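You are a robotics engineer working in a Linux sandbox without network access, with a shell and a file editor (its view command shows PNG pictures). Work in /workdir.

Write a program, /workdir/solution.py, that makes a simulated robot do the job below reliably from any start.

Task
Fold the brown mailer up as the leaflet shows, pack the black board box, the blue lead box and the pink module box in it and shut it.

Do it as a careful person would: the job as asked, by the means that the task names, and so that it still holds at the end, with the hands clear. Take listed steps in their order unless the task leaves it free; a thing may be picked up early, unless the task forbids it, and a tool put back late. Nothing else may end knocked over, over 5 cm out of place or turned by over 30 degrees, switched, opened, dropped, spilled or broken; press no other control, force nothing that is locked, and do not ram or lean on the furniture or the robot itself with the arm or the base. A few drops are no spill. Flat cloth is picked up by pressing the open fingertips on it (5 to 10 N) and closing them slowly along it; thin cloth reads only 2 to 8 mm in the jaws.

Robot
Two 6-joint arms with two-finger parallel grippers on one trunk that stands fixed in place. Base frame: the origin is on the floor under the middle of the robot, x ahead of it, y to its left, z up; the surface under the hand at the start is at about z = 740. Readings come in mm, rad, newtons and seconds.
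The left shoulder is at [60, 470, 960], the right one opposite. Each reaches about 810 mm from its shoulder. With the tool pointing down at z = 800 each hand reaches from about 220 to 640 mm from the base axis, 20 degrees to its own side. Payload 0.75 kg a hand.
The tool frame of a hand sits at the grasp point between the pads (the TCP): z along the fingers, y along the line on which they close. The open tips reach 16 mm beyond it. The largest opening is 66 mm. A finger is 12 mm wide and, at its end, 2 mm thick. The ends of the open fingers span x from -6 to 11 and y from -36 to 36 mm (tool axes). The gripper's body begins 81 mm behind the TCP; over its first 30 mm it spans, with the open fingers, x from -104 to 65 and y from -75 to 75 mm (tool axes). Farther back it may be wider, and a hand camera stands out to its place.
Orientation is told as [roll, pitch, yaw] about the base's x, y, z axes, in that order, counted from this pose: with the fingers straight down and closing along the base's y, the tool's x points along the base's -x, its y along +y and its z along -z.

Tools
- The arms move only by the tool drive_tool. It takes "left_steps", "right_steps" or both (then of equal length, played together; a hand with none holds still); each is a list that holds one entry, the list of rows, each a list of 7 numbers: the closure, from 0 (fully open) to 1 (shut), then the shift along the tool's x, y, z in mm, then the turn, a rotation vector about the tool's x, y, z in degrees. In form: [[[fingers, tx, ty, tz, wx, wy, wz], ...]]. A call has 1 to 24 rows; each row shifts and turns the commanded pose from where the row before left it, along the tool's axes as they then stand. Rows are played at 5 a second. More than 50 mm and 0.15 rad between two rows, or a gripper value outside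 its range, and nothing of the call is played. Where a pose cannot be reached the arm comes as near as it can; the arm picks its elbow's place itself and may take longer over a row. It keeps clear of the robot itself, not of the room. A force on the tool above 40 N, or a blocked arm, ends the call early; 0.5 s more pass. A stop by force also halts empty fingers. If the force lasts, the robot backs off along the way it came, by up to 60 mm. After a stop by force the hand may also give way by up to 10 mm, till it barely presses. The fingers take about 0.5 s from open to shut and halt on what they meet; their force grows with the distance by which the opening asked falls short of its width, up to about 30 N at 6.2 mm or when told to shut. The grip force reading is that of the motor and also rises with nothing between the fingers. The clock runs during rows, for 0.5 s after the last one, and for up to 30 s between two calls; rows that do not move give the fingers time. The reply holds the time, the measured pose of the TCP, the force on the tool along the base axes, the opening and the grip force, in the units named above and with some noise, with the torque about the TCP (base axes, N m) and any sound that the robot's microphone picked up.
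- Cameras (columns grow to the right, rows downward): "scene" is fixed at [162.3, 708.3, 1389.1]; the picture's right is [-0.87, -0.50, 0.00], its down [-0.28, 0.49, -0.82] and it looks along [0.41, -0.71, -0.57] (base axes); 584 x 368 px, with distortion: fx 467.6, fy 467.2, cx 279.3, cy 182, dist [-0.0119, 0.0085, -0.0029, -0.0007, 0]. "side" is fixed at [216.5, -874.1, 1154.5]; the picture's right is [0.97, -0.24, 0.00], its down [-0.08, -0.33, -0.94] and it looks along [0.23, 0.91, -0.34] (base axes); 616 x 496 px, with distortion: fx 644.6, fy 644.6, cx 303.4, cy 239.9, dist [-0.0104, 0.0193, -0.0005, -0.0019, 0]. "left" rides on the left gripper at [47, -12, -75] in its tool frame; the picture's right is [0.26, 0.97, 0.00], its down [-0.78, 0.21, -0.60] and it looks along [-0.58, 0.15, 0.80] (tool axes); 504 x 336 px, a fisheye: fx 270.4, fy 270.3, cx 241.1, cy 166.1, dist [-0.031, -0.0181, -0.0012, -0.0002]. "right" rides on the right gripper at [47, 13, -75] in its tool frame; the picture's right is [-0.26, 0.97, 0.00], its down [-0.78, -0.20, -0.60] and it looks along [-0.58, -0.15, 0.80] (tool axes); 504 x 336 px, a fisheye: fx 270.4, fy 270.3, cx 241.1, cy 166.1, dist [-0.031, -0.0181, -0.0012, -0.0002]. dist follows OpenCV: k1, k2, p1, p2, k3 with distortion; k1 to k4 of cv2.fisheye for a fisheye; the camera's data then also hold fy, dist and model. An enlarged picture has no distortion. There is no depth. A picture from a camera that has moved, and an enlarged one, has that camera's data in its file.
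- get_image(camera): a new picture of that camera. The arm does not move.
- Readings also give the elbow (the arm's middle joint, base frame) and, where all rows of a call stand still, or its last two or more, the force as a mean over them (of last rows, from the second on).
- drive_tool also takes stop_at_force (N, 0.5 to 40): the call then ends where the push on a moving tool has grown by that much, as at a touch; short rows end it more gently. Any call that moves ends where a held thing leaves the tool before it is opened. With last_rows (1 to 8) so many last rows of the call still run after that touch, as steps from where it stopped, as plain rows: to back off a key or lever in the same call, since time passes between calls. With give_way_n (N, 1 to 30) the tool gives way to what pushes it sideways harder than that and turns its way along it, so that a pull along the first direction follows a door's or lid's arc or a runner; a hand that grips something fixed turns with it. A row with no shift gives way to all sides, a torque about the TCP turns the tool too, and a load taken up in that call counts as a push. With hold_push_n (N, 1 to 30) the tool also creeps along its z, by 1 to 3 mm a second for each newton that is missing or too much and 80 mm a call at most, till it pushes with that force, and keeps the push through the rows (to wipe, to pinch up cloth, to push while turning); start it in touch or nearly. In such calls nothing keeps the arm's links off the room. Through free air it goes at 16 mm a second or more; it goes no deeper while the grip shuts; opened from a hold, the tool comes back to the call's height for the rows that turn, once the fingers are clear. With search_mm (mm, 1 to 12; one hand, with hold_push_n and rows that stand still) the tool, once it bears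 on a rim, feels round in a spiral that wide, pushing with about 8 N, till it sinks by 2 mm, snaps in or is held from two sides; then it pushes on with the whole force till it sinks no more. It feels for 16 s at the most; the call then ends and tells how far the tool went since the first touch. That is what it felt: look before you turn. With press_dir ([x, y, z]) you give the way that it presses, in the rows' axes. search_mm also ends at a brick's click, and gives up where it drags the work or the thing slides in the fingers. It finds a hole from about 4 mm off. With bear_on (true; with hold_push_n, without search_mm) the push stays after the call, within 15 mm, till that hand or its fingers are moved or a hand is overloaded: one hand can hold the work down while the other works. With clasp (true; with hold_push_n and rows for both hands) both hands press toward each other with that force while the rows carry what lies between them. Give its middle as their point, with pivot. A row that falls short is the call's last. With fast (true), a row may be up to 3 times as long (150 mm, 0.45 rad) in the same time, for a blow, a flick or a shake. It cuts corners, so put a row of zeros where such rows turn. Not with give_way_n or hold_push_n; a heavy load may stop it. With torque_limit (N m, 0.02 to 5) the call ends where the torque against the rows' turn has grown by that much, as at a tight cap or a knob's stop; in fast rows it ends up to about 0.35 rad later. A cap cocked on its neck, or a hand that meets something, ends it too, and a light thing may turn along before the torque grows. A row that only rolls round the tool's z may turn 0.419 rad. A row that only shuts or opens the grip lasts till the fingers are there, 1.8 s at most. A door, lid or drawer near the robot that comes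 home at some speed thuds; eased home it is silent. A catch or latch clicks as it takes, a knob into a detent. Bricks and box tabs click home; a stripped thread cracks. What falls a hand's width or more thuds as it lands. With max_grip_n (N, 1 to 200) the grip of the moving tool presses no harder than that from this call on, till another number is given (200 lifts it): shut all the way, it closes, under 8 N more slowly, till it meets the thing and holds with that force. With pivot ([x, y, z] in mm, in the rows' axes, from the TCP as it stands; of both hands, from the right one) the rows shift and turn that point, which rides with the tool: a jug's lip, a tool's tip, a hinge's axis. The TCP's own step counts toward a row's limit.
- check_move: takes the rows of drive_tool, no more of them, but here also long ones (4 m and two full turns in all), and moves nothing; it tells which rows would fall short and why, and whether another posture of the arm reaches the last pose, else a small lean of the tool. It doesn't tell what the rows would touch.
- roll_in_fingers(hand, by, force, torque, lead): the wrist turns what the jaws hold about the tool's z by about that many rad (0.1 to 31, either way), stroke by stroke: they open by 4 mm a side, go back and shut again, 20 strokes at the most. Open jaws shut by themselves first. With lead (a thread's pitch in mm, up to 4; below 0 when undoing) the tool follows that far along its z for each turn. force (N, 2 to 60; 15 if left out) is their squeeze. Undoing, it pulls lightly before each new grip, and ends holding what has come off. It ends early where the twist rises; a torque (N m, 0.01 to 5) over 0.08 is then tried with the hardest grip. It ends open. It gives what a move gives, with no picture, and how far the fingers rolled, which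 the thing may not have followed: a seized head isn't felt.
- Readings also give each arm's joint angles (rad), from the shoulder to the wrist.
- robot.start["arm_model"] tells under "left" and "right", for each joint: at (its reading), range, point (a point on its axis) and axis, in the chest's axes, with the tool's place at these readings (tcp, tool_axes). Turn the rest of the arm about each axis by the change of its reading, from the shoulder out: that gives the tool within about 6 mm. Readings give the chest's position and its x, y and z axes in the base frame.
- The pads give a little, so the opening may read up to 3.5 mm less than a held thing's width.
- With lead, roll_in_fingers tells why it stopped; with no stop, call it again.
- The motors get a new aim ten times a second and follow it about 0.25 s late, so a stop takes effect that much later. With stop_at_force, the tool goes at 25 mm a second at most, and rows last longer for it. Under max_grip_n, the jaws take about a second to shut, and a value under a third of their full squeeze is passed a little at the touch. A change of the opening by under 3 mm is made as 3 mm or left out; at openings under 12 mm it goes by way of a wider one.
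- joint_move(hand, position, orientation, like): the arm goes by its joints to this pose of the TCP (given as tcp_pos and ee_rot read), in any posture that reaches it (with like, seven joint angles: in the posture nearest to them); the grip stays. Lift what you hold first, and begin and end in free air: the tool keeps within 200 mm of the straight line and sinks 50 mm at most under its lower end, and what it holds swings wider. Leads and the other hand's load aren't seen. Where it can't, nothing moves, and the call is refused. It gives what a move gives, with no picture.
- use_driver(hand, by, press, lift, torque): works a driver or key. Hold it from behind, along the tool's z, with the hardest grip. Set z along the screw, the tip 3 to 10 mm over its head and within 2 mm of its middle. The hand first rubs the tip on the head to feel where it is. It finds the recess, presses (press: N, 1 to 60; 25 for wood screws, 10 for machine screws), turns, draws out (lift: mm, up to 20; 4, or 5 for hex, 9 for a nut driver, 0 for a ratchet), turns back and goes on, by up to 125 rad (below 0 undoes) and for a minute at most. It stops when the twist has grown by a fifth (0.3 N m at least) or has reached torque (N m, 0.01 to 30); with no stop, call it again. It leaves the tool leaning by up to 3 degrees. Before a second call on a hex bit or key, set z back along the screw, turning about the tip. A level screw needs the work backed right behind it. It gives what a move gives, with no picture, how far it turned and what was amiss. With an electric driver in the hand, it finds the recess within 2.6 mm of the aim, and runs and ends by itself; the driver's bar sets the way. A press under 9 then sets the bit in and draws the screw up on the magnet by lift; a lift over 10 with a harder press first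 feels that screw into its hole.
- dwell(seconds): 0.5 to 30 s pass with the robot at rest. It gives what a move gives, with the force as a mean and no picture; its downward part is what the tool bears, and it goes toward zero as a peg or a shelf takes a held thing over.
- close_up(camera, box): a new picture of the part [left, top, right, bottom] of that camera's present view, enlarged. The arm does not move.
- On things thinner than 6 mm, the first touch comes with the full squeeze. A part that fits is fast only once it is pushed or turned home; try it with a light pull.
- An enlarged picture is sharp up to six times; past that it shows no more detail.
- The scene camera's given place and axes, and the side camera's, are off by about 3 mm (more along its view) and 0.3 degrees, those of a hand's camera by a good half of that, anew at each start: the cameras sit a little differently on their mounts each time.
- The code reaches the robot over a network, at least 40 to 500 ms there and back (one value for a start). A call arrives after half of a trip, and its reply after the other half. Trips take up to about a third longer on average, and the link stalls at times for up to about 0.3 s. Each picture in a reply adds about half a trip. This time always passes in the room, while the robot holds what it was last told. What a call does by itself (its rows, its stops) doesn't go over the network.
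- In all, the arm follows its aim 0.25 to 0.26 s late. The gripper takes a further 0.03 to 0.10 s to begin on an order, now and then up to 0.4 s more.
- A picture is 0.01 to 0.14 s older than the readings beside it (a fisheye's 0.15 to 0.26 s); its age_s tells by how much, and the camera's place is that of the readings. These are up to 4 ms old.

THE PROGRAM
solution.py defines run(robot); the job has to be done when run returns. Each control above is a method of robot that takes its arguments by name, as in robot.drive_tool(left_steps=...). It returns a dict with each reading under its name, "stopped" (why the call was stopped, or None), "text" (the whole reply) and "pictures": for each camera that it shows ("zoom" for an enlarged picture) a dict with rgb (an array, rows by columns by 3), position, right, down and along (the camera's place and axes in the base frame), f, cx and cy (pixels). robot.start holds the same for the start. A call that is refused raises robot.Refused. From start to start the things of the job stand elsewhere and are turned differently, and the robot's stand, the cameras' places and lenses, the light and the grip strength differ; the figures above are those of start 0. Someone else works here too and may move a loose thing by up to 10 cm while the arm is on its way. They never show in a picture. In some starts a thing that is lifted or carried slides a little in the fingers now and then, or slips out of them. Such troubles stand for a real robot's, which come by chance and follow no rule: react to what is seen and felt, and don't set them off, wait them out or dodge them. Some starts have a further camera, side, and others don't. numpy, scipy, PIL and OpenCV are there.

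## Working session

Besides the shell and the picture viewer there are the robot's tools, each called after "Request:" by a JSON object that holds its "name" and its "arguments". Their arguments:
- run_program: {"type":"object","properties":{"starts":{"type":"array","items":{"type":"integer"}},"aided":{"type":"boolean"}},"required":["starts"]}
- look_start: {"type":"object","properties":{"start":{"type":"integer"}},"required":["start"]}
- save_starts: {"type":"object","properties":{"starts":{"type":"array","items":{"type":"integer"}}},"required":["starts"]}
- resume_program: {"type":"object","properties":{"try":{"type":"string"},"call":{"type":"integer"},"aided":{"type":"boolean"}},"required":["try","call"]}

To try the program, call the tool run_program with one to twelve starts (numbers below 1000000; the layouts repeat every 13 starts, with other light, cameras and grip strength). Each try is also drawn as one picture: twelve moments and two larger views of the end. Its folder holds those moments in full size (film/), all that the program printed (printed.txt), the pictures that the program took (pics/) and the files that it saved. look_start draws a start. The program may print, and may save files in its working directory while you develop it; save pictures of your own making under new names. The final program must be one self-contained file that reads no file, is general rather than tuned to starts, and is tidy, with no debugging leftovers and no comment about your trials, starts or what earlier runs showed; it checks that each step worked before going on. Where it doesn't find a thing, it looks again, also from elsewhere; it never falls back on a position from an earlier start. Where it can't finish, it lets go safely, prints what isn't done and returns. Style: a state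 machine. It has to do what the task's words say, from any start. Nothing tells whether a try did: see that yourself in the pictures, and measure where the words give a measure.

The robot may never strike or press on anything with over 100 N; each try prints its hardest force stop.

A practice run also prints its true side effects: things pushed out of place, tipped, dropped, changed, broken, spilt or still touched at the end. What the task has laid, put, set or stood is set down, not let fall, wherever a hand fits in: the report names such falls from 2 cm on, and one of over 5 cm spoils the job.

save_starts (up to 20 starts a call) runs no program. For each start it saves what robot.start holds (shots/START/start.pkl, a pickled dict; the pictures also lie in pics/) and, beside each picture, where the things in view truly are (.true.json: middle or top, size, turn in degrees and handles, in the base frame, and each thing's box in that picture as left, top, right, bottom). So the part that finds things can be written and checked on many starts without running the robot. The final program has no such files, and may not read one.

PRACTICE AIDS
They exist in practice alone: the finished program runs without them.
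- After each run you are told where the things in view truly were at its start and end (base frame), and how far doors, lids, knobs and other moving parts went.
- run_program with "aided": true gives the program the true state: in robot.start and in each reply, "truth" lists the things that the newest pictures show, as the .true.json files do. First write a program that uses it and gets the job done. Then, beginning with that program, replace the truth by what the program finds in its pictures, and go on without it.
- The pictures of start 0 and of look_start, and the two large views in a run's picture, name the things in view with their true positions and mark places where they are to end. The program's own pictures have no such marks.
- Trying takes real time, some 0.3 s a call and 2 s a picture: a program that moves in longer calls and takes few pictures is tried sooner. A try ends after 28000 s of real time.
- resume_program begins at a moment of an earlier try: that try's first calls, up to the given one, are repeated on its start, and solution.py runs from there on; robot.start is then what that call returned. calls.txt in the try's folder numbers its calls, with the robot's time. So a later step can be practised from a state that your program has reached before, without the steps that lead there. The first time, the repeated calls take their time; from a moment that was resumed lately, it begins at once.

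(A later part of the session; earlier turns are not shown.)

```bash
cd /workdir; wc -l parts/*.py; cat parts/60_pack.py
```

```text
   257 parts/10_geometry.py
   228 parts/20_vision.py
   103 parts/22_track.py
   110 parts/25_items.py
   242 parts/30_motion.py
   304 parts/40_job.py
   274 parts/50_walls.py
   297 parts/60_pack.py
   242 parts/70_states.py
  2057 total


class Packing(Workplace):
    """The steps that move the three boxes."""

    def grasp_of(self, item):
        """The best way to take a box across its width: (ease, pitch, heading)."""
        if self.is_inside(item):
            twist = wrap(item.heading - self.mailer.heading, 180)
            return 0, 16, self.mailer.heading + np.clip(twist, -15, 15)
        arm, options = self.arms[item.hand], []
        for twist in (0, -14, 14, 180):
            for pitch in (16, 22):
                heading = self.bearing(item.hand, item.centre)
                heading += wrap(item.heading - heading, 180) + twist
                axes = turn(UP, heading) @ attitude(item.hand, 0, 0, pitch, 180)
                motor = item.centre + axes @ [-104, 0, -97]
                ease = min(motor[0] - 180, 20, *(arm.ease(item.centre + z * UP, axes) for z in (0, 100)))
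                options.append((ease - (pitch - 16) / 2 - min(abs(twist), 16) / 3, pitch, heading))
        return max(options)

    def at_item(self, item, height, **more):
        """The goal of the grasp, with the fingertips this high over what the box lies on."""
        _, pitch, heading = item.grasp
        point = item.centre + turn(UP, heading) @ [-GRIP_OFFSET, 0, 0]
        return Goal(np.array([*point[:2], item.floor + height]),
                    turn(UP, heading) @ attitude(item.hand, 0, 0, pitch, 180), **more)

    def bearing(self, hand, point):
        """The direction in which a point lies from a hand's shoulder."""
        x, y, _ = point - self.arms[hand].kin.points[0]
        return np.degrees(np.arctan2(y, x))

    def draw_nearer(self, item):
        """Slide a box that lies far off, or hard by the mailer, toward the shoulder."""
        hand = item.hand
        outward = turn(UP, self.bearing(hand, item.centre))
        way = unit([0, 0.6 * SIGN[hand], 0] - outward[:, 0])
        ahead = min(5, item.size[1] / 2 - 0.85 * item.size[2])      # so that it does not tip
        top = item.centre + item.size[2] / 2 * UP + ahead * way
        self.move({hand: [Goal(top + 80 * UP - 60 * outward[:, 0], outward @ attitude(hand, 0, 0, 34),
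                               grip=1.0), Goal(top + 14 * UP)]}, settle=True)
        self.move({hand: [Goal(top + UP, pace=5), Goal(force=-4 * UP, rows=2),
                          Goal(top + UP + 90 * way, outward @ attitude(hand, 0, 0, 24),
                               force=way - 4 * UP, pace=10)]})
        self.let_go(hand)
        item.centre += 90 * way

    def close_in(self, name):
        """Bring the open hand just over a box, looking anew on the way; gives the box."""
        item, height = self.items[name], 110
        for _ in range(7):
            hand = item.hand
            item.grasp = self.grasp_of(item)
            inside = self.is_inside(item)
            if not inside and (item.grasp[0] < 0 or self.is_inside(item, 55)):
                self.draw_nearer(item)
                item.grasp = self.grasp_of(item)
            if inside and height == 110:
                self.move({hand: [self.gate(hand)]})
            self.move({hand: [self.at_item(item, height, grip=0.0), Goal(rows=1)]}, settle=True)
            views = self.eyes.look(hand); note(self,'hover',name,height,titem(self,name,0),views=views)
            seen = find_in_tray(views, self.mailer, name) if inside else find_item(views, name)
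            shift = np.linalg.norm(seen.centre - item.centre) if seen else np.inf
            twist = wrap(seen.heading - item.heading, 180) if seen else 0
            if height < 110 and shift < 8 and abs(twist) < 7:
                seen.hand, seen.grasp = hand, item.grasp
                return seen
            height = seen.size[2] + 14 if shift < 25 and abs(twist) < 25 else 110
            if height == 110:
                self.move({hand: [Goal(shift=(TABLE + 110 - self.arms[hand].pose()[0][2]) * UP)]})
            if inside and height == 110:
                self.move({hand: [self.gate(hand)]})
            self.items[name] = seen
            self.find_items()
            item = self.items[name]
        raise Trouble(f"the {name} box does not stay in sight")

    def sink(self, hand, goal, **options):
        """Go down to a goal, aiming off by the lag so far; gives how far the hand was held up."""
        lag = self.arms[hand].lag()
        goal.shift = goal.shift - lag
        self.move({hand: [goal, Goal(rows=1)]}, **options)
        say(self,hand,'lower')
        return self.arms[hand].lag()[2] - max(lag[2], -4)

    def lower(self, hand, goals, **options):
        """Go down by stages; if something is in the way, come up again."""
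        for goal in goals:
            if self.sink(hand, goal, **options) > 5:
                self.move({hand: [Goal(shift=30 * UP, pace=10)]}, **options)
                raise Trouble("something is in the way of the hand")

    def pick(self, name):
        """Take a box, unless it is held already, and lift it just off the table."""
        if self.held:
            return
        item = self.close_in(name)
        hand = item.hand
        self.move({hand: [self.at_item(item, item.size[2] + 6)]}, settle=True)
        self.lower(hand, [self.at_item(item, z, pace=6) for z in (item.size[2] - 8, item.grip_height)])
        self.move({hand: [self.at_item(item, item.grip_height)]}, settle=True)
        self.move({hand: [Goal(grip=1.0, rows=7)]}, max_grip_n=18)
        say(self,hand,'picked')
        self.held = item
        self.check_grip()
        self.move({hand: [Goal(shift=12 * UP, pace=6)]}, carrying=True)
        self.check_grip()

    def check_grip(self):
        item = self.held
        if not -5 < self.body.gap(item.hand) - item.size[1] < 8:
            self.items[item.name] = self.held = None
            raise Trouble(f"the {item.name} box is not in the fingers")

    def carry(self, height, *goals):
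        """Lift the box that is held this far over the table, and take it along the goals."""
        hand = self.held.hand
        rise = TABLE + self.held.grip_height + height - self.arms[hand].pose()[0][2]
        self.move({hand: [Goal(shift=max(rise, 0) * UP), *goals]}, settle=True, carrying=True)
        self.check_grip()

    def set_down(self, goal, room):
        """Lower the box that is held till it stands, and open the fingers by this much."""
        hand = self.held.hand
        for z in (6, 1, -4):
            goal.shift, goal.pace = z * UP, 3
            if self.sink(hand, goal, carrying=True) > 2.5:
                break
        self.check_grip()
        self.held = None
        self.move({hand: [Goal(grip=max(0, 1 - (self.body.gap(hand) + room) / 66), rows=4),
                          Goal(shift=30 * UP, pace=8), Goal(shift=55 * UP)]}, max_grip_n=200)

    def in_the_way(self):
        """The boxes that lie where the hands or the mailer will pass, the outermost first."""
        found = [item for item in self.items.values()
                 if (SIGN[item.hand] * (item.corners()[:, 1] - WORK_AREA[item.hand])).min() < 0]
        return sorted(found, key=lambda item: -abs(item.centre[1]))

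    def parking_for(self, item):
        """The nearest bare place beside the work area, and whether the way to it is free."""
        others = np.array([other.centre for other in self.items.values() if other.name != item.name])
        edge, options = WORK_AREA[item.hand], []
        for x in range(310, 560, 15):
            for beyond in (55, 70):
                place = np.array([x, edge + SIGN[item.hand] * beyond, item.centre[2]])
                under = (np.abs(TABLE_MAP - place)[..., :2] < [55, 45]).all(-1)
                room = np.linalg.norm(others - place, axis=1).min()
                way = np.linalg.norm(np.linspace(item.centre, place, 12)[:, None] - others, axis=2).min()
                cost = (np.linalg.norm(place - item.centre) + 900 * (1 - self.bare[under].mean())
                        + 10 * max(0, 120 - room) + 150 * (way < 95))
                options.append((cost, tuple(place), way >= 95))
        return min(options)[1:]

    def park(self):
        """Set the box that is held aside."""
        item = self.held
        (x, y, _), free = self.parking_for(item)
        hand, pitch = item.hand, item.grasp[1]
        places = []
        for askew in range(-150, 181, 30):
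            place = Item(item.name, x, y, self.bearing(hand, np.array([x, y, 0])) + askew, item.size)
            place.grasp = (0, pitch, place.heading)
            goal = self.at_item(place, 20)
            places.append((min(20, self.arms[hand].ease(goal.point, goal.axes))
                           - abs(wrap(place.heading - item.grasp[2])) / 20
                           - 15 * abs(sind(place.heading)), askew, place))
        place = max(places)[2]
        height = np.clip(self.arms[hand].pose()[0][2] - TABLE - item.grip_height, 16 if free else 46, 90)
        self.carry(height, self.at_item(place, item.grip_height + height, pace=20),
                   self.at_item(place, item.grip_height + 14))
        self.set_down(self.at_item(place, item.grip_height), 16)
        self.items[item.name] = place

    def put(self, v):
        """Set the box that is held on the mailer's floor."""
        item = self.held
        hand, (_, pitch, heading) = item.hand, item.grasp
        pose = (SIGN[hand] * wrap(heading - item.heading, 180), 0, pitch, 180)

        def at(z, **more):
            return self.at(hand, MIDDLE_U - GRIP_OFFSET, SIGN[hand] * v, z + item.grip_height, pose, **more)

        self.carry(80, self.at(hand, -30, 190, 80 + item.grip_height, pose),
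                   at(80), at(70, pace=8))
        self.glance()
        self.lower(hand, [at(z, pace=8) for z in (58, 45, 32, 16)], carrying=True)
        self.set_down(at(CARD), 8)
        x, y, _ = self.mailer.to_base([MIDDLE_U, v, 0])
        self.items[item.name] = (find_in_tray(self.eyes.look(hand), self.mailer, item.name)
                                 or Item(item.name, x, y, self.mailer.heading, item.size, TABLE + CARD))
        self.move({hand: [self.aside(hand)]})

    def spread(self, hand):
        """Open the fingers between the two outer boxes, to make room for the third."""
        def at(z, **more):
            return self.at(hand, MIDDLE_U + 3, SIGN[hand] * PACKING["pink"], z, (0, 0, 15, 180), **more)

        self.move({hand: [self.gate(hand, grip=1.0), at(110)]})
        self.glance()
        self.move({hand: [at(55)]}, settle=True)
        self.lower(hand, [at(z, pace=8) for z in (43, 32, 11)])
        self.move({hand: [*(Goal(grip=grip) for grip in np.linspace(0.9, 0.36, 11)), Goal(rows=2),
                          Goal(grip=0.7, rows=2), at(110, pace=20), self.gate(hand)]})


class Closing(Workplace):
    """The steps that shut the lid."""

    def hold_contents(self, hand):
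        """Pin the mailer through the box in its middle."""
        self.pin(hand, [self.gate(hand, grip=1.0), self.at(hand, -30, 20, 110, (0, 20, 22, 195))],
                 [self.at(hand, -8, 5, 52)], self.at(hand, -8, 5, 38, pace=6), LIGHT_HOLD)

    def leave_contents(self, hand):
        self.move({hand: [Goal(force=np.zeros(3), rows=2), Goal(shift=10 * UP, pace=5),
                          self.at(hand, -35, 20, 95), self.at(hand, -70, 210, 130, (0, 15, 10, 190)),
                          self.at(hand, -60, 220, 140, (0, 20))]})

    def fold_wing(self, hand):
        """Sweep a wing round with the shut fingertips, coming from the side. The lid gives way
        at first, and the fingers follow it."""
        start, lid = self.angle(hand, "wing"), self.angle(hand, "lid")

        def face(a, reach=39, off=0, push=0.0, **more):
            point = (LID_U + 47, WING_V + reach, np.interp(a, [0, 70, 110], [-7, -3, -3]) - off)
            angles = {"wing": a, "lid": lid + push * np.interp(a, [60, 100], [6, 0])}
            goal = self.on(hand, "wing", point, angles, None, (0, 0, push), grip=1.0, **more)
            goal.axes = self.mailer.axes @ attitude(hand, np.interp(a, [0, 70, 150], [-26, -8, 12]), 76, 0, -72)
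            return goal

        self.move({hand: [face(start, 100, 16), face(start, 39, 16)]}, settle=True)
        say(self,hand,f'wing from {start:.0f}'); see(self,'wing0',size=400,at=(0,0,100),cam='scene')
        self.move({hand: [face(a, push=np.interp(a - start, [0, 18], [0.3, 1.3]))
                          for a in np.linspace(start, 152, 28)]})
        self.wait(SETTING_TIME); say(self,hand,'swept'); see(self,'wing',size=400,at=(0,0,100),cam='scene')
        self.mailer.angles[hand + " wing"] = 90
        self.move({hand: [*(face(a) for a in range(140, 79, -10)), face(80, off=70)]})

    def from_front(self, pitch, lean=18):
        """The right hand's axes, closing across the lid's creases and swung toward the robot."""
        return self.mailer.axes @ turn([0, -1, 0], pitch) @ attitude("right", 0, lean, 0, -90)

    def crease_tuck(self):
        """Take the tuck flap by its edge and bend it forward while the lid stays upright."""
        def held(lid, tuck, reach=32, slack=0, **more):
            return self.on("right", "tuck", (TUCK_U + reach, 40, CARD / 2), {"lid": lid, "tuck": tuck},
                           axes=self.from_front(lid + tuck + slack), **more)

        lid, tuck = self.mailer.angles["lid"], self.mailer.angles["tuck"]
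        self.move({"right": [self.at("right", -10, 200, 260, (0, 30, 0, -90), grip=0.4),
                             held(lid, tuck, 75)]}, settle=True)
        self.move({"right": [held(lid, tuck, pace=10)]}, settle=True)
        self.move({"right": [Goal(grip=1.0, rows=4)]})
        say(self,'right','grasp')
        if self.body.gap("right") < 0.8:
            raise Trouble("the tuck flap is not in the fingers")
        self.move({"right": [held(1, tuck, pace=5),
                             *(held(1, a, slack=min(a - tuck, 3)) for a in np.arange(tuck + 3, 94, 3))]})
        self.wait(SETTING_TIME)
        say(self,'right','tuck'); see(self,'bent',size=400,at=(0,0,100),cam='scene')
        self.mailer.angles.update({"lid": 3, "tuck": 57})
        self.move({"right": [*(held(1, a) for a in range(90, 54, -6)), Goal(grip=0.6, rows=3),
                             held(1, 54, 75, pace=15)]})

    def tuck_in(self):
        """Get the ridge between lid and tuck flap into the jaws and lead the flap into the box;
        then the rear finger alone presses the lid home."""
        def by_flap(lid, tuck, reach, pitch, back, down, off=0):
            goal = self.on("right", "tuck", (TUCK_U + reach, 10, -off), {"lid": lid, "tuck": tuck},
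                           axes=self.from_front(pitch, np.interp(lid, [0, 40], [24, 10])),
                           finger=-20.5, grip=1 - 41 / 66)
            goal.force = self.mailer.axes @ [back / 2, 0, -down / 1.35]
            return goal

        def by_lid(lid, gap, pitch, back, down):
            goal = self.on("right", "lid", (TUCK_U - 38, 10, 0), {"lid": lid},
                           axes=self.from_front(pitch, 10), finger=gap / 2, grip=1 - gap / 66)
            goal.force = self.mailer.axes @ [back / 2, 0, -down / 1.35]
            return goal

        def follow(place, *stations):
            for first, last in zip(stations, stations[1:]):
                goals = [place(*station) for station in np.linspace(first, last, 8)[1:]]
                self.move({"right": goals, "left": [Goal(force=-LIGHT_HOLD * UP - goal.force * [1, 1, 0])
                                                    for goal in goals]})
                say(self,'right',finger=-20.5); see(self,str(last),size=350,at=(0,0,70),cam='scene',save=last[0]>44)

        start = (min(self.mailer.angles["lid"], 10), 55, 38, 0, 0, 0)
        self.move({"right": [by_flap(*start, off=45), by_flap(*start, off=10)]}, settle=True)
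        follow(by_flap, start, (10, 75, 38, 0, -1.5, 3.5), (22, 95, 38, 0, 0, 5.5),
               (35, 116, 37, 3, 0.5, 6), (52, 120, 38, 22, 1.5, 5.5), (70, 118, 38, 38, 3, 4.5))
        follow(by_lid, (70, 41, 38, 3, 4.5), (73, 56, 0, -1, 4), (92, 60, -6, 0, 10))
        self.wait(SETTING_TIME)
        self.mailer.angles.update({"lid": 90, "tuck": 89})
        self.let_go(*HANDS)
```

```bash
cd /workdir; cat parts/70_states.py parts/40_job.py; cat tmp/off.sh
```

```text
# ---------------------------------------------------------------- the state machine

class Job(Folding, Packing, Closing):
    """Each state does one step and looks at what came of it. The next state is the first
    step that, by what was seen, is not yet done; after trouble it is "recover"."""

    TRIES = {"survey": 3, "search": 12, "centre": 10, "side_wall": 5, "pack": 7, "recover": 30}

    AT_BOX_PLACE = ("ears", "side_wall", "pack", "wing", "lid")

    def __init__(self, robot):
        super().__init__(robot)
        self.tries, self.watched = {}, []
        self.clicked, self.packed = dict.fromkeys(HANDS, 0), set()

    def work(self, state=("survey",)):
        """Go from state to state; gives the state at which it gave up, or None."""
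        while state:
            mark(self,state)
            self.tries[state] = self.tried(*state) + 1
            if self.tries[state] > self.TRIES.get(state[0], 4):
                return state
            try:
                getattr(self, "do_" + state[0])(*state[1:])
                state = self.next_state()
            except (Trouble, self.body.robot.Refused) as trouble:
                print("trouble:", trouble)
                oops(self,trouble)
                state = ("recover",)

    def tried(self, *state):
        return self.tries.get(state, 0)

    def next_state(self):
        if self.mailer is None:
            return ("survey",)
        if self.lost():
            return ("search",)
        state = self.next_fold() or self.next_box() or self.next_lid_step()
        if state and state[0] in self.AT_BOX_PLACE and self.has_strayed():
            return ("clear", self.held.name) if self.held else ("centre", BOX_PLACE)
        return state

    def next_fold(self):
        open_sides = [hand for hand in ("right", "left") if not self.is_locked(hand)]
        if self.packed or not open_sides:
            return None
        if self.in_the_way():
            return "clear", (self.held or self.in_the_way()[0]).name
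        if max(self.angle(hand, "outer", "rim", "inner") for hand in HANDS) < 10:
            state = self.next_wall()
            if state:
                return state
        for hand in open_sides:
            if self.open_ears(hand) and self.angle(hand, "outer") < 20:
                return "ears", hand
        return "side_wall", open_sides[0]

    def next_wall(self):
        angles = self.mailer.angles
        if angles["back"] < 84 - 2 * self.tried("back_wall") and angles["front"] < 60:
            if not self.is_at(BACK_WALL_PLACE):
                return "centre", BACK_WALL_PLACE
            return ("handle",) if angles["back"] < 15 and angles["right wing"] < 25 else ("back_wall",)
        if not self.is_at(BOX_PLACE):
            return "centre", BOX_PLACE
        ears = max(self.angle(hand, "front ear") for hand in HANDS)
        if ears < 30 and angles["front"] < 93 - 2 * self.tried("front_wall"):
            return ("front_wall",)

    def next_box(self):
        for name in PACKING:
            if name not in self.packed and not self.is_in_place(name):
                return "pack", name
            self.packed.add(name)

    def next_lid_step(self):
        if self.mailer.angles["lid"] < 45:
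            for hand in ("right", "left"):
                if self.angle(hand, "wing") < 82 - self.tried("wing", hand):
                    return "wing", hand
        if self.mailer.angles["lid"] < 86:
            return ("lid",)

    def has_strayed(self):
        """Whether the mailer is far from its place, and has sides by which to draw it back."""
        return not self.is_at(BOX_PLACE, 14) and all(
            self.is_locked(hand) or self.angle(hand, "outer") < 10 for hand in HANDS)

    def is_at(self, place, slack=0):
        slack += self.tried("centre", place)
        miss = np.abs([self.mailer.x - place[0], self.mailer.y - place[1], wrap(self.mailer.heading)])
        return (miss < [9 + slack, 12 + slack, 3.5 + slack / 2]).all()

    def is_in_place(self, name):
        item, slack = self.items[name], 4 * self.tried("pack", name) ** 2
        miss = self.mailer.to_local(item.centre)[1] - PACKING[name]
        twist = wrap(item.heading - self.mailer.heading, 180)
        return not self.held and self.is_inside(item) and max(abs(miss), abs(twist)) < 8 + slack

    def open_ears(self, hand):
        return [wall for wall in ("front", "back")
                if self.angle(hand, wall + " ear") < 80 - 3 * self.tried("ears", hand)]

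    def is_locked(self, hand):
        """An outer wall that is not locked springs open."""
        return self.angle(hand, "outer") > 84 and self.clicked[hand] + self.tried("side_wall", hand) > 2

    def watch(self, *creases, hands=HANDS):
        """Name the creases that the step will change."""
        self.watched = [name for name in CREASES
                        if any(name == sided(hand, crease) for hand in hands for crease in creases)]

    def do_recover(self):
        if self.held:
            with suppress(Trouble):
                self.check_grip()
        self.withdraw_both()
        if self.mailer:
            self.inspect(self.watched, [OTHER[self.held.hand]] if self.held else HANDS)

    def do_survey(self):
        self.survey()

    def do_search(self):
        self.find_items()

    def do_clear(self, name):
        self.watch()
        self.pick(name)
        self.park()
        if not self.in_the_way():
            self.inspect()

    def do_centre(self, place):
        self.watch()
        self.slide(*place, 0)
        self.inspect()

    def do_handle(self):
        self.watch("wing", hands=["right"])
        self.raise_wing()
        self.inspect(self.watched)

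    def do_back_wall(self):
        self.watch("front", "back", "lid", "back ear", "wing")
        if self.mailer.angles["front"] < 12 and self.mailer.angles["back"] < 15:
            self.hold("left", -74, 60, (-20, 15, 2))
            self.take_wing()
            self.start_front_crease()
            self.inspect(["front"], ["left"], target=(-60, 0, 10))
            if self.mailer.angles["front"] < 12:
                raise Trouble("the front wall has stayed flat")
        else:
            self.take_wing()
        self.fold_back_wall()
        self.inspect(self.watched)

    def do_front_wall(self):
        self.watch("front", "back", "front ear")
        self.fold_front_wall()
        self.inspect(self.watched)

    def do_ears(self, hand):
        self.watch("front", "back", "front ear", "back ear", hands=[hand])
        self.reach_in(OTHER[hand], -2, 15, (0, 21, 9, 190), down=LIGHT_HOLD + 2)
        self.move({hand: [self.at(hand, -60, 190, 110, (0, 30, 0, -30), grip=1.0)]})
        for wall in self.open_ears(hand):
            self.fold_ear(hand, wall)
        self.move({hand: [self.at(hand, -60, 210, 130, (0, 20))]})
        self.reach_out(OTHER[hand])
        self.inspect(self.watched)

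    def do_side_wall(self, hand):
        self.watch("outer", "rim", "inner", hands=[hand])
        self.reach_in(OTHER[hand], -2, 45 if hand == "right" else 41, (0, 19, 9, 190))
        if self.angle(hand, "outer", "rim", "inner") < 12:
            self.start_flap(hand)
            self.inspect(self.watched, [hand], **FLAP_VIEWS)
            if self.angle(hand, "outer", "rim", "inner") < 10:
                raise Trouble("the side flap has stayed flat")
        if self.angle(hand, "outer") < 30:
            self.raise_side_wall(hand)
            self.inspect(self.watched, [hand], **FLAP_VIEWS)
            if self.angle(hand, "outer") < 30:
                raise Trouble("the side wall has not come up")
        clicks = self.body.clicks
        self.roll_side_wall(hand)
        self.lock_side_wall(hand)
        self.seat_side_wall(hand)
        self.clicked[hand] += self.body.clicks - clicks
        self.reach_out(OTHER[hand])
        self.inspect([hand + " outer", "front", "back"] if self.clicked[hand] >= 2 else self.watched)

    def do_pack(self, name):
        self.watch()
        if len(self.packed) == 2 and not self.held and not self.is_inside(self.items[name]):
            self.spread(self.items[name].hand)
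        self.pick(name)
        self.put(PACKING[name] + (0, 0, -4, 4)[(self.tried("pack", name) - 1) % 4])
        self.inspect()

    def do_wing(self, hand):
        self.watch("lid", "wing", hands=[hand])
        self.hold_contents(OTHER[hand])
        self.fold_wing(hand)
        self.leave_contents(OTHER[hand])
        self.inspect(self.watched, **LID_VIEWS)

    def do_lid(self):
        self.watch("lid", "tuck")
        self.hold_rim("left")
        if self.mailer.angles["tuck"] < 45:
            self.crease_tuck()
            self.inspect(self.watched, ["right"], **LID_VIEWS)
            if self.mailer.angles["tuck"] < 45:
                raise Trouble("the tuck flap has stayed straight")
        self.tuck_in()
        self.inspect(self.watched)

    def give_up(self, state):
        """Put back a box that is held, clear the hands and tell what is left to do."""
        if self.held:
            with suppress(Trouble, self.body.robot.Refused):
                item = self.held
                self.carry(80, *(self.at_item(item, item.grip_height + z) for z in (80, 14)))
                self.set_down(self.at_item(item, item.grip_height), 16)
        self.withdraw_both()
        left_out = [name for name in PACKING if name not in self.packed]
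        print(f"Not done: the step {' '.join(map(str, state))} failed. The mailer is not shut",
              f"and these boxes are not packed: {', '.join(left_out)}." if left_out else "yet.")


def run(robot):
    job = Job(robot)
    failed = job.work()
    if failed:
        job.give_up(failed)
    else:
        print("The mailer is folded, packed and shut.")


# ---------------------------------------------------------------- the job

HOLD = 19.0         # N asked of a hand that pins the mailer
LIGHT_HOLD = 14.0
SETTING_TIME = 15   # s for which a crease is kept overbent, so that it springs back less
WALL_TIME = 45      # the same for the front and the back wall
MIDDLE_U = 4.0      # the middle of the room that the tuck flap leaves
GRIP_OFFSET = 6.0   # a box is held this far off its middle, to keep the hand from the lid
OVERVIEW = ((-30, 260, 250), (-160, 160, 280))      # places of a hand's camera, from the mailer
FLAP_VIEWS = {"target": (0, 150, 30), "eyes": ((-40, 330, 230), (-150, 200, 230))}
LID_VIEWS = {"target": (30, 0, 110), "eyes": ((-40, 250, 320), (-130, 170, 330))}
BACK_WALL_PLACE, BOX_PLACE = (330, -20), (398, -20)     # where the arms reach the work best
PACKING = {"black": -40, "blue": 42, "pink": 1.5}       # the order, and the places across the floor
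TABLE_VIEWS = [((260, 300, 1060), (440, 340, TABLE)), ((360, 260, 1060), (600, 240, TABLE)),
               ((290, 400, 1040), (360, 420, TABLE)), ((330, 170, 1070), (420, 40, TABLE)),
               ((420, 380, 1040), (600, 380, TABLE)), ((420, 170, 1090), (620, 60, TABLE))]
TABLE_MAP = table_grid(10)
WORK_AREA = {"right": -365, "left": 275}     # the hands sweep low between these y
LIFT_STEPS = np.r_[6.5:20:0.75, 20:40:1.25]


class Workplace:
    """What is known of the things on the table, and the moves and looks that all steps share."""

    def __init__(self, robot):
        self.body = Body(robot)
        self.arms, self.move = self.body.arms, self.body.move
        self.eyes = Eyes(robot, self.body)
        self.mailer, self.items, self.held = None, dict.fromkeys(SIZES), None
        self.bare, self.pinning = np.zeros(TABLE_MAP.shape[:2], bool), None

    def angle(self, hand, *creases):
        return sum(self.mailer.angles[sided(hand, name)] for name in creases)

    def at(self, hand, u, v, z, pose=None, push=None, finger=0.0, **more):
        """A goal in the mailer's frame, told for the left hand and mirrored for the right."""
        s, m = SIGN[hand], self.mailer
        if pose is not None:
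            more["axes"] = m.axes @ attitude(hand, *pose)
        if push is not None:
            more["force"] = m.axes @ (np.array(push, float) * [1, s, 1])
        return Goal(m.to_base([u, s * v, z]), finger=s * finger, **more)

    def on(self, hand, panel, point, angles, pose=None, push=None, ride=False, **more):
        """A goal at a point of a panel, told in the flat blank, for the creases at these angles.
        The push turns with the panel; the pose does so with ride."""
        s = SIGN[hand]
        folded = self.mailer.supposing({sided(hand, name): a for name, a in angles.items()})
        rot, shift = folded.frames()[sided(hand, panel)]
        goal = self.at(hand, 0, 0, 0, pose, **more)
        goal.point = rot @ (np.array(point, float) * [1, s, 1]) + shift
        if ride:
            goal.axes = rot @ attitude(hand, *pose)
        if push is not None:
            goal.force = rot @ (np.array(push, float) * [1, s, 1])
        return goal

    def place_of(self, hand, finger=0.0):
        """Where the fingertips are, in the terms of at()."""
        tip, axes = self.arms[hand].pose()
        return self.mailer.to_local(tip + SIGN[hand] * finger * axes[:, 1]) * [1, SIGN[hand], 1]

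    def pin(self, hand, above, near, onto, down, look=True):
        """Pin the mailer to the table, making sure on the way that it lies where it did."""
        self.move({hand: above})
        if look:
            self.glance()
        self.move({hand: near}, settle=True)
        self.move({hand: [onto, Goal(force=-down * UP, rows=2)]})
        self.pinning = hand
        if look:
            self.glance()

    def hold(self, hand, u, v, pose, back=0, down=HOLD, look=True):
        """Pin a flat panel with the shut fingertips."""
        self.pin(hand, [self.at(hand, u - back, v, 75, pose, grip=1.0)],
                 [self.at(hand, u - back, v, 20), self.at(hand, u, v, 16)],
                 self.at(hand, u, v, 4, pace=6), down, look)

    def hold_rim(self, hand, down=LIGHT_HOLD):
        """Pin a side wall with one fingertip on its top and the other outside it."""
        def at(v, z, **more):
            return self.at(hand, 10, v, z, (0, 55, 0), finger=-6.5, grip=0.8, **more)

        self.pin(hand, [at(140, 100)], [at(112, 66), at(99.5, 66, pace=4)], at(99.5, 60, pace=3), down)

    def let_go(self, *hands, height=70):
        self.move({hand: [Goal(force=np.zeros(3), rows=2), Goal(shift=8 * UP, pace=4),
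                          Goal(shift=(height - 8) * UP)] for hand in hands})

    def reach_in(self, hand, u, v, pose, back=10, down=HOLD):
        """Pin the floor between the standing walls."""
        self.move({hand: [self.gate(hand, grip=1.0), self.at(hand, u - back - 10, v + 20, 125, pose)]})
        self.hold(hand, u, v, pose, back, down)

    def reach_out(self, hand):
        v = self.place_of(hand)[1]
        self.move({hand: [Goal(force=np.zeros(3), rows=2), Goal(shift=10 * UP, pace=5),
                          self.at(hand, -5, v, 30), self.at(hand, -20, v + 10, 125),
                          self.at(hand, -60, 210, 140), self.at(hand, -60, 210, 140, (0, 10, 0, 60))]})

    def withdraw(self, hand):
        """Take a hand back from whatever it touches. It keeps a box that it holds."""
        arm, gap = self.arms[hand], self.body.gap(hand)
        carrying = self.held is not None and self.held.hand == hand
        grip = None if carrying or gap < 1 else max(0.0, 1 - (gap + 14) / 66)
        self.move({hand: [Goal(force=np.zeros(3), rows=3), Goal(grip=grip, rows=3)]},
                  **({} if carrying else {"max_grip_n": 200}))
        tip, axes = arm.pose(arm.aim)
        if not carrying and self.mailer and np.linalg.norm(tip - self.mailer.origin) < 320:
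            with suppress(Trouble):
                self.move({hand: [Goal(shift=8 * UP, pace=4), Goal(shift=-60 * axes[:, 2], pace=15)]})
        self.move({hand: [Goal(shift=max(0, TABLE + 130 - arm.pose()[0][2]) * UP, pace=20)]})
        if self.mailer and self.mailer.angles["back"] > 30:
            self.move({hand: [self.aside(hand)]})

    def withdraw_both(self):
        """The hand that pins the mailer leaves last, so that the other does not drag it along."""
        for hand in sorted(HANDS, key=lambda hand: hand == self.pinning):
            with suppress(Trouble, self.body.robot.Refused):
                self.withdraw(hand)

    def aside(self, hand):
        """A place beside the box from which the way to all others is free."""
        return self.at(hand, -50, 230, 130)

    def gate(self, hand, **more):
        """The place from which a hand goes into the box, with its slim side to the lid."""
        return self.at(hand, -60, 210, 130, (0, 15, 10, 190), **more)

    def wait(self, seconds):
        for left in range(seconds, 0, -30):
            self.body.robot.dwell(seconds=min(left, 30))

    def brace(self, hand, push, rows=4, down=HOLD):
        """The goal for the holding hand that answers this push of the working hand."""
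        force = self.mailer.axes @ (np.array(push, float) * [1, SIGN[hand], 1])
        return {OTHER[hand]: [Goal(force=-down * UP - force, rows=rows)]}

    def meet_edge(self, hand, u, v, push):
        """Push the outer finger along the table against the edge of a flat flap, firmly enough
        to lift that edge by friction. Gives the height at which the fingertip reads there."""
        def at(v, z, **more):
            return self.at(hand, u, v, z, finger=JAW, **more)

        self.move({hand: [at(v + 10, 70, pose=(0, 8), grip=0.0), at(v + 10, 13)]}, settle=True)
        self.move({hand: [at(v + 10, -3, pace=5, push=(0, 0, -2)), Goal(rows=2)]})
        level = self.place_of(hand, JAW)[2]
        self.move({hand: [at(v, level - 1, push=(0, -push, -2.5), rows=7), Goal(rows=3)],
                   **self.brace(hand, (0, -0.85 * push, 0), rows=8)})
        say(self,hand,f'met {level:.1f}',JAW)
        felt = np.clip(self.place_of(hand, JAW)[1] - v - 3, -8, 1)
        self.mailer = self.mailer.changed(PLACE, SIGN[hand] * felt * self.mailer.axes[:2, 1])
        self.move({hand: [at(v, level - 1, rows=3),
                          *(at(v, level + rise, push=(0, -push, 0), rows=6) for rise in (1, 3, 5))]})
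        return level

    # ------------------------------------------------------------ looking

    def viewpoint(self, hand, eye, target):
        """The goal that puts a hand's camera at eye, with the target just off the fingertips."""
        x, y, z = np.subtract(target, eye)
        lean = np.degrees(np.arctan2(-SIGN[hand] * y, -z))
        axes = attitude(hand, 0, lean, np.degrees(np.arctan2(x, np.hypot(y, z))) - 19)
        return Goal(eye + axes @ [-47, 0, 91], axes, grip=0.0, force=np.zeros(3))

    def look_at_mailer(self, hands=HANDS, target=(20, 0, 30), eyes=OVERVIEW):
        """Pictures from these hands, each from several places, and from the fixed cameras."""
        origin = np.clip(self.mailer.origin, [340, -70, TABLE], [420, 30, TABLE])
        views = []
        for eye in eyes:
            self.move({hand: [self.viewpoint(hand, origin + np.multiply(eye, [1, SIGN[hand], 1]),
                                             self.mailer.to_base(np.multiply(target, [1, SIGN[hand], 1]))),
                              Goal(rows=2)] for hand in hands})
            views += self.eyes.look(*hands)
        return views + self.eyes.look(*self.eyes.fixed, middle=self.mailer.to_base([30, 0, 60]))

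    def inspect(self, creases=(), hands=HANDS, **aim):
        """Measure where the mailer lies and how far these creases are folded."""
        views = self.look_at_mailer(hands, **aim)
        before(self,views,creases)
        self.mailer = track(views, self.mailer, creases)
        after(self,creases)

    def glance(self):
        """Make sure, without moving a hand, that the mailer lies where it was last seen."""
        views = self.eyes.look(*HANDS, *self.eyes.fixed, middle=self.mailer.to_base([30, 0, 60]))
        note(self,'GLANCE',views=views)
        if has_moved(views, self.mailer):
            raise Trouble("the mailer has been moved")

    def survey(self):
        """Find the blank, and learn from it where the hands and cameras truly are."""
        first = [self.eyes.shoot(name) for name in self.eyes.nudges]
        self.eyes.learn_colours(first)
        blank, _ = find_blank(first)
        x, y = np.clip([blank.x, blank.y], [330, -70], [380, 30])
        views = []
        for dx, dy, z, *pose in ((-30, 150, 160, 30, 30, -15), (0, 140, 120, 0, 20, 0),
                                 (-40, 150, 170, -25, 0, -8), (20, 150, 110, -55, 0, 15),
                                 (50, 190, 140, -85, 0, 0), (-50, 175, 165, -72, 0, 5),
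                                 (-40, 170, 190, 0, 35, 0)):
            self.move({hand: [Goal(np.array([x + dx, y + s * dy, TABLE + z]),
                                   attitude(hand, *pose), grip=0.0), Goal(rows=2)]
                       for hand, s in SIGN.items()})
            views += [self.eyes.shoot(hand) for hand in HANDS]
        views += [self.eyes.shoot(name, blank.to_base([70, 0, 0])) for name in self.eyes.fixed]
        self.eyes.learn_colours(views)
        blank, score = find_blank(views)
        mailer, agree = self.eyes.calibrate(views, blank)
        if score < 0.55 or agree < 800:
            raise Trouble("the flat mailer is not to be seen")
        if any(has_moved(list(map(self.eyes.placed, part)), mailer) for part in (first, views[-4:])):
            raise Trouble("the mailer has been moved")
        self.mailer = mailer
        note(self, 'survey', score, agree, [np.degrees(a.offsets) for a in self.arms.values()], views=views)

    def lost(self):
        return [name for name, item in self.items.items() if not item]

    def is_inside(self, item, margin=0):
        return (np.abs(self.mailer.to_local(item.centre)[:2]) - [WALL_U, WALL_V] < margin).all()

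    def look_into_tray(self, hand):
        """Look for the lost boxes from over the folded mailer's floor."""
        self.move({hand: [self.gate(hand, grip=0.0)]})
        for v in (45, 15):
            self.move({hand: [self.at(hand, -6, v, 110, (0, 0, 16, 180)), Goal(rows=2)]})
            views = self.eyes.look(hand); note(self,'inbox',self.lost(),views=views)
            self.items.update({name: find_in_tray(views, self.mailer, name) for name in self.lost()})
        self.move({hand: [self.gate(hand)]})

    def find_items(self):
        """Look from one place after another till the lost boxes are found."""
        for hand in HANDS:
            if self.lost() and min(self.angle(side, "outer") for side in HANDS) > 80:
                self.look_into_tray(hand)
        for eye, target in TABLE_VIEWS:
            if not self.lost():
                return
            self.move({hand: [self.viewpoint(hand, np.multiply(eye, [1, s, 1]),
                                             np.multiply(target, [1, s, 1])), Goal(rows=2)]
                       for hand, s in SIGN.items()})
            views = self.eyes.look(*HANDS, *self.eyes.fixed)
            note(self,'table',views=views)
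            for cam in views:
                self.bare = self.bare | is_table(sample(cam["colours"], project(cam, TABLE_MAP)))
            self.items.update({name: find_item(views, name) for name in self.lost()})
        if self.lost():
            raise Trouble(f"the {self.lost()[0]} box is not to be seen")

    # ------------------------------------------------------------ sliding

    def press_points(self, start, end):
        """Two places of the mailer, far apart, that the hands reach all along a slide: on the
        top of a side wall that stands, else on flat card."""
        rims = {hand: (10, s * 99.5) for hand, s in SIGN.items() if self.angle(hand, "outer") > 80}
        spots = [(0, s * v) for v in (195, 145) for hand, s in SIGN.items() if hand not in rims]
        if max(start.angles.values()) < 10:
            spots += [(u, s * v) for u, v in ((-80, 70), (85, 70), (170, 60), (240, 45))
                      for s in (1, -1)]

        def fits(hand, spot):
            tips = [mailer.to_base([*spot, CARD]) for mailer in (start, end)]
            return all(tip[0] > 250 and self.arms[hand].spare_reach(
                tip + 70 * UP, attitude(hand, 0, 20)) > 5 for tip in tips)

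        def width(pair):
            return min((m.axes[:2, :2] @ np.subtract(*pair))[1] for m in (start, end))

        lefts, rights = ([rims[hand]] if hand in rims else [spot for spot in spots if fits(hand, spot)]
                         for hand in HANDS)
        pairs = [(a, b) for a in lefts for b in rights]
        if not pairs or max(map(width, pairs)) < 130:
            raise Trouble("the mailer lies out of reach")
        return dict(zip(HANDS, max(pairs, key=width)))

    def slide(self, x, y, heading):
        """Draw the mailer toward a place with a fingertip of each hand, by 40 degrees at most."""
        start = self.mailer
        way = np.array([x - start.x, y - start.y, wrap(heading - start.heading)])
        way[2] = np.clip(way[2], -40, 40)
        stages = [start.changed(PLACE, part * way) for part in np.linspace(0, 1, 7)]

        def over(hand, spot, z, **more):
            return Goal(start.to_base([*spot, z]), attitude(hand, 0, 20), grip=1.0, **more)

        def drawing(arm):
            tips = [mailer.to_base(start.to_local(arm.pose(arm.aim)[0])) for mailer in stages]
            return [Goal(tip, force=1.7 * unit(tip - before) - 6 * UP, pace=10)
                    for before, tip in zip(tips, tips[1:])]

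        for hand, spot in self.press_points(start, stages[-1]).items():
            if self.angle(hand, "outer") > 80:
                self.hold_rim(hand, 6)
            else:
                self.pin(hand, [over(hand, spot, 70)], [over(hand, spot, 14)],
                         over(hand, spot, 1, pace=5), 6, look=hand == "left")
        self.move({hand: drawing(arm) for hand, arm in self.arms.items()})
        for h in HANDS: say(self,h,'drew')
        self.mailer = stages[-1]
        self.let_go(*HANDS)
#!/bin/bash
# off.sh run mark until "dx,dy,dh" ...
r=$1; m=$2; u=$3; shift 3
for o in "$@"; do
cat <<EOT | python3 dev/mk.py $r $m >/dev/null
UNTIL=$u
_b=begin
def begin(robot):
    j=_b(robot); d=($o); j.mailer.x=398+d[0]; j.mailer.y=-20+d[1]; j.mailer.heading=d[2]
    global STATE
    STATE=j.next_state()
    return j
EOT
cp solution.py tmp/sol_$o.py
( sed "s#/workdir/solution.py#/workdir/tmp/sol_$o.py#g" dev/dry.py > tmp/dry_$o.py; echo "== $o: $(python3 tmp/dry_$o.py -b | grep "plate\|FAIL\|ok\|lim\|hands\|BODY\|\.\. " | grep -v "jump" | grep "${F:-.}" | cut -c1-${W:-200} | tail -${N:-4} | tr '\n' ';')"; rm tmp/dry_$o.py tmp/sol_$o.py ) &
done; wait
```

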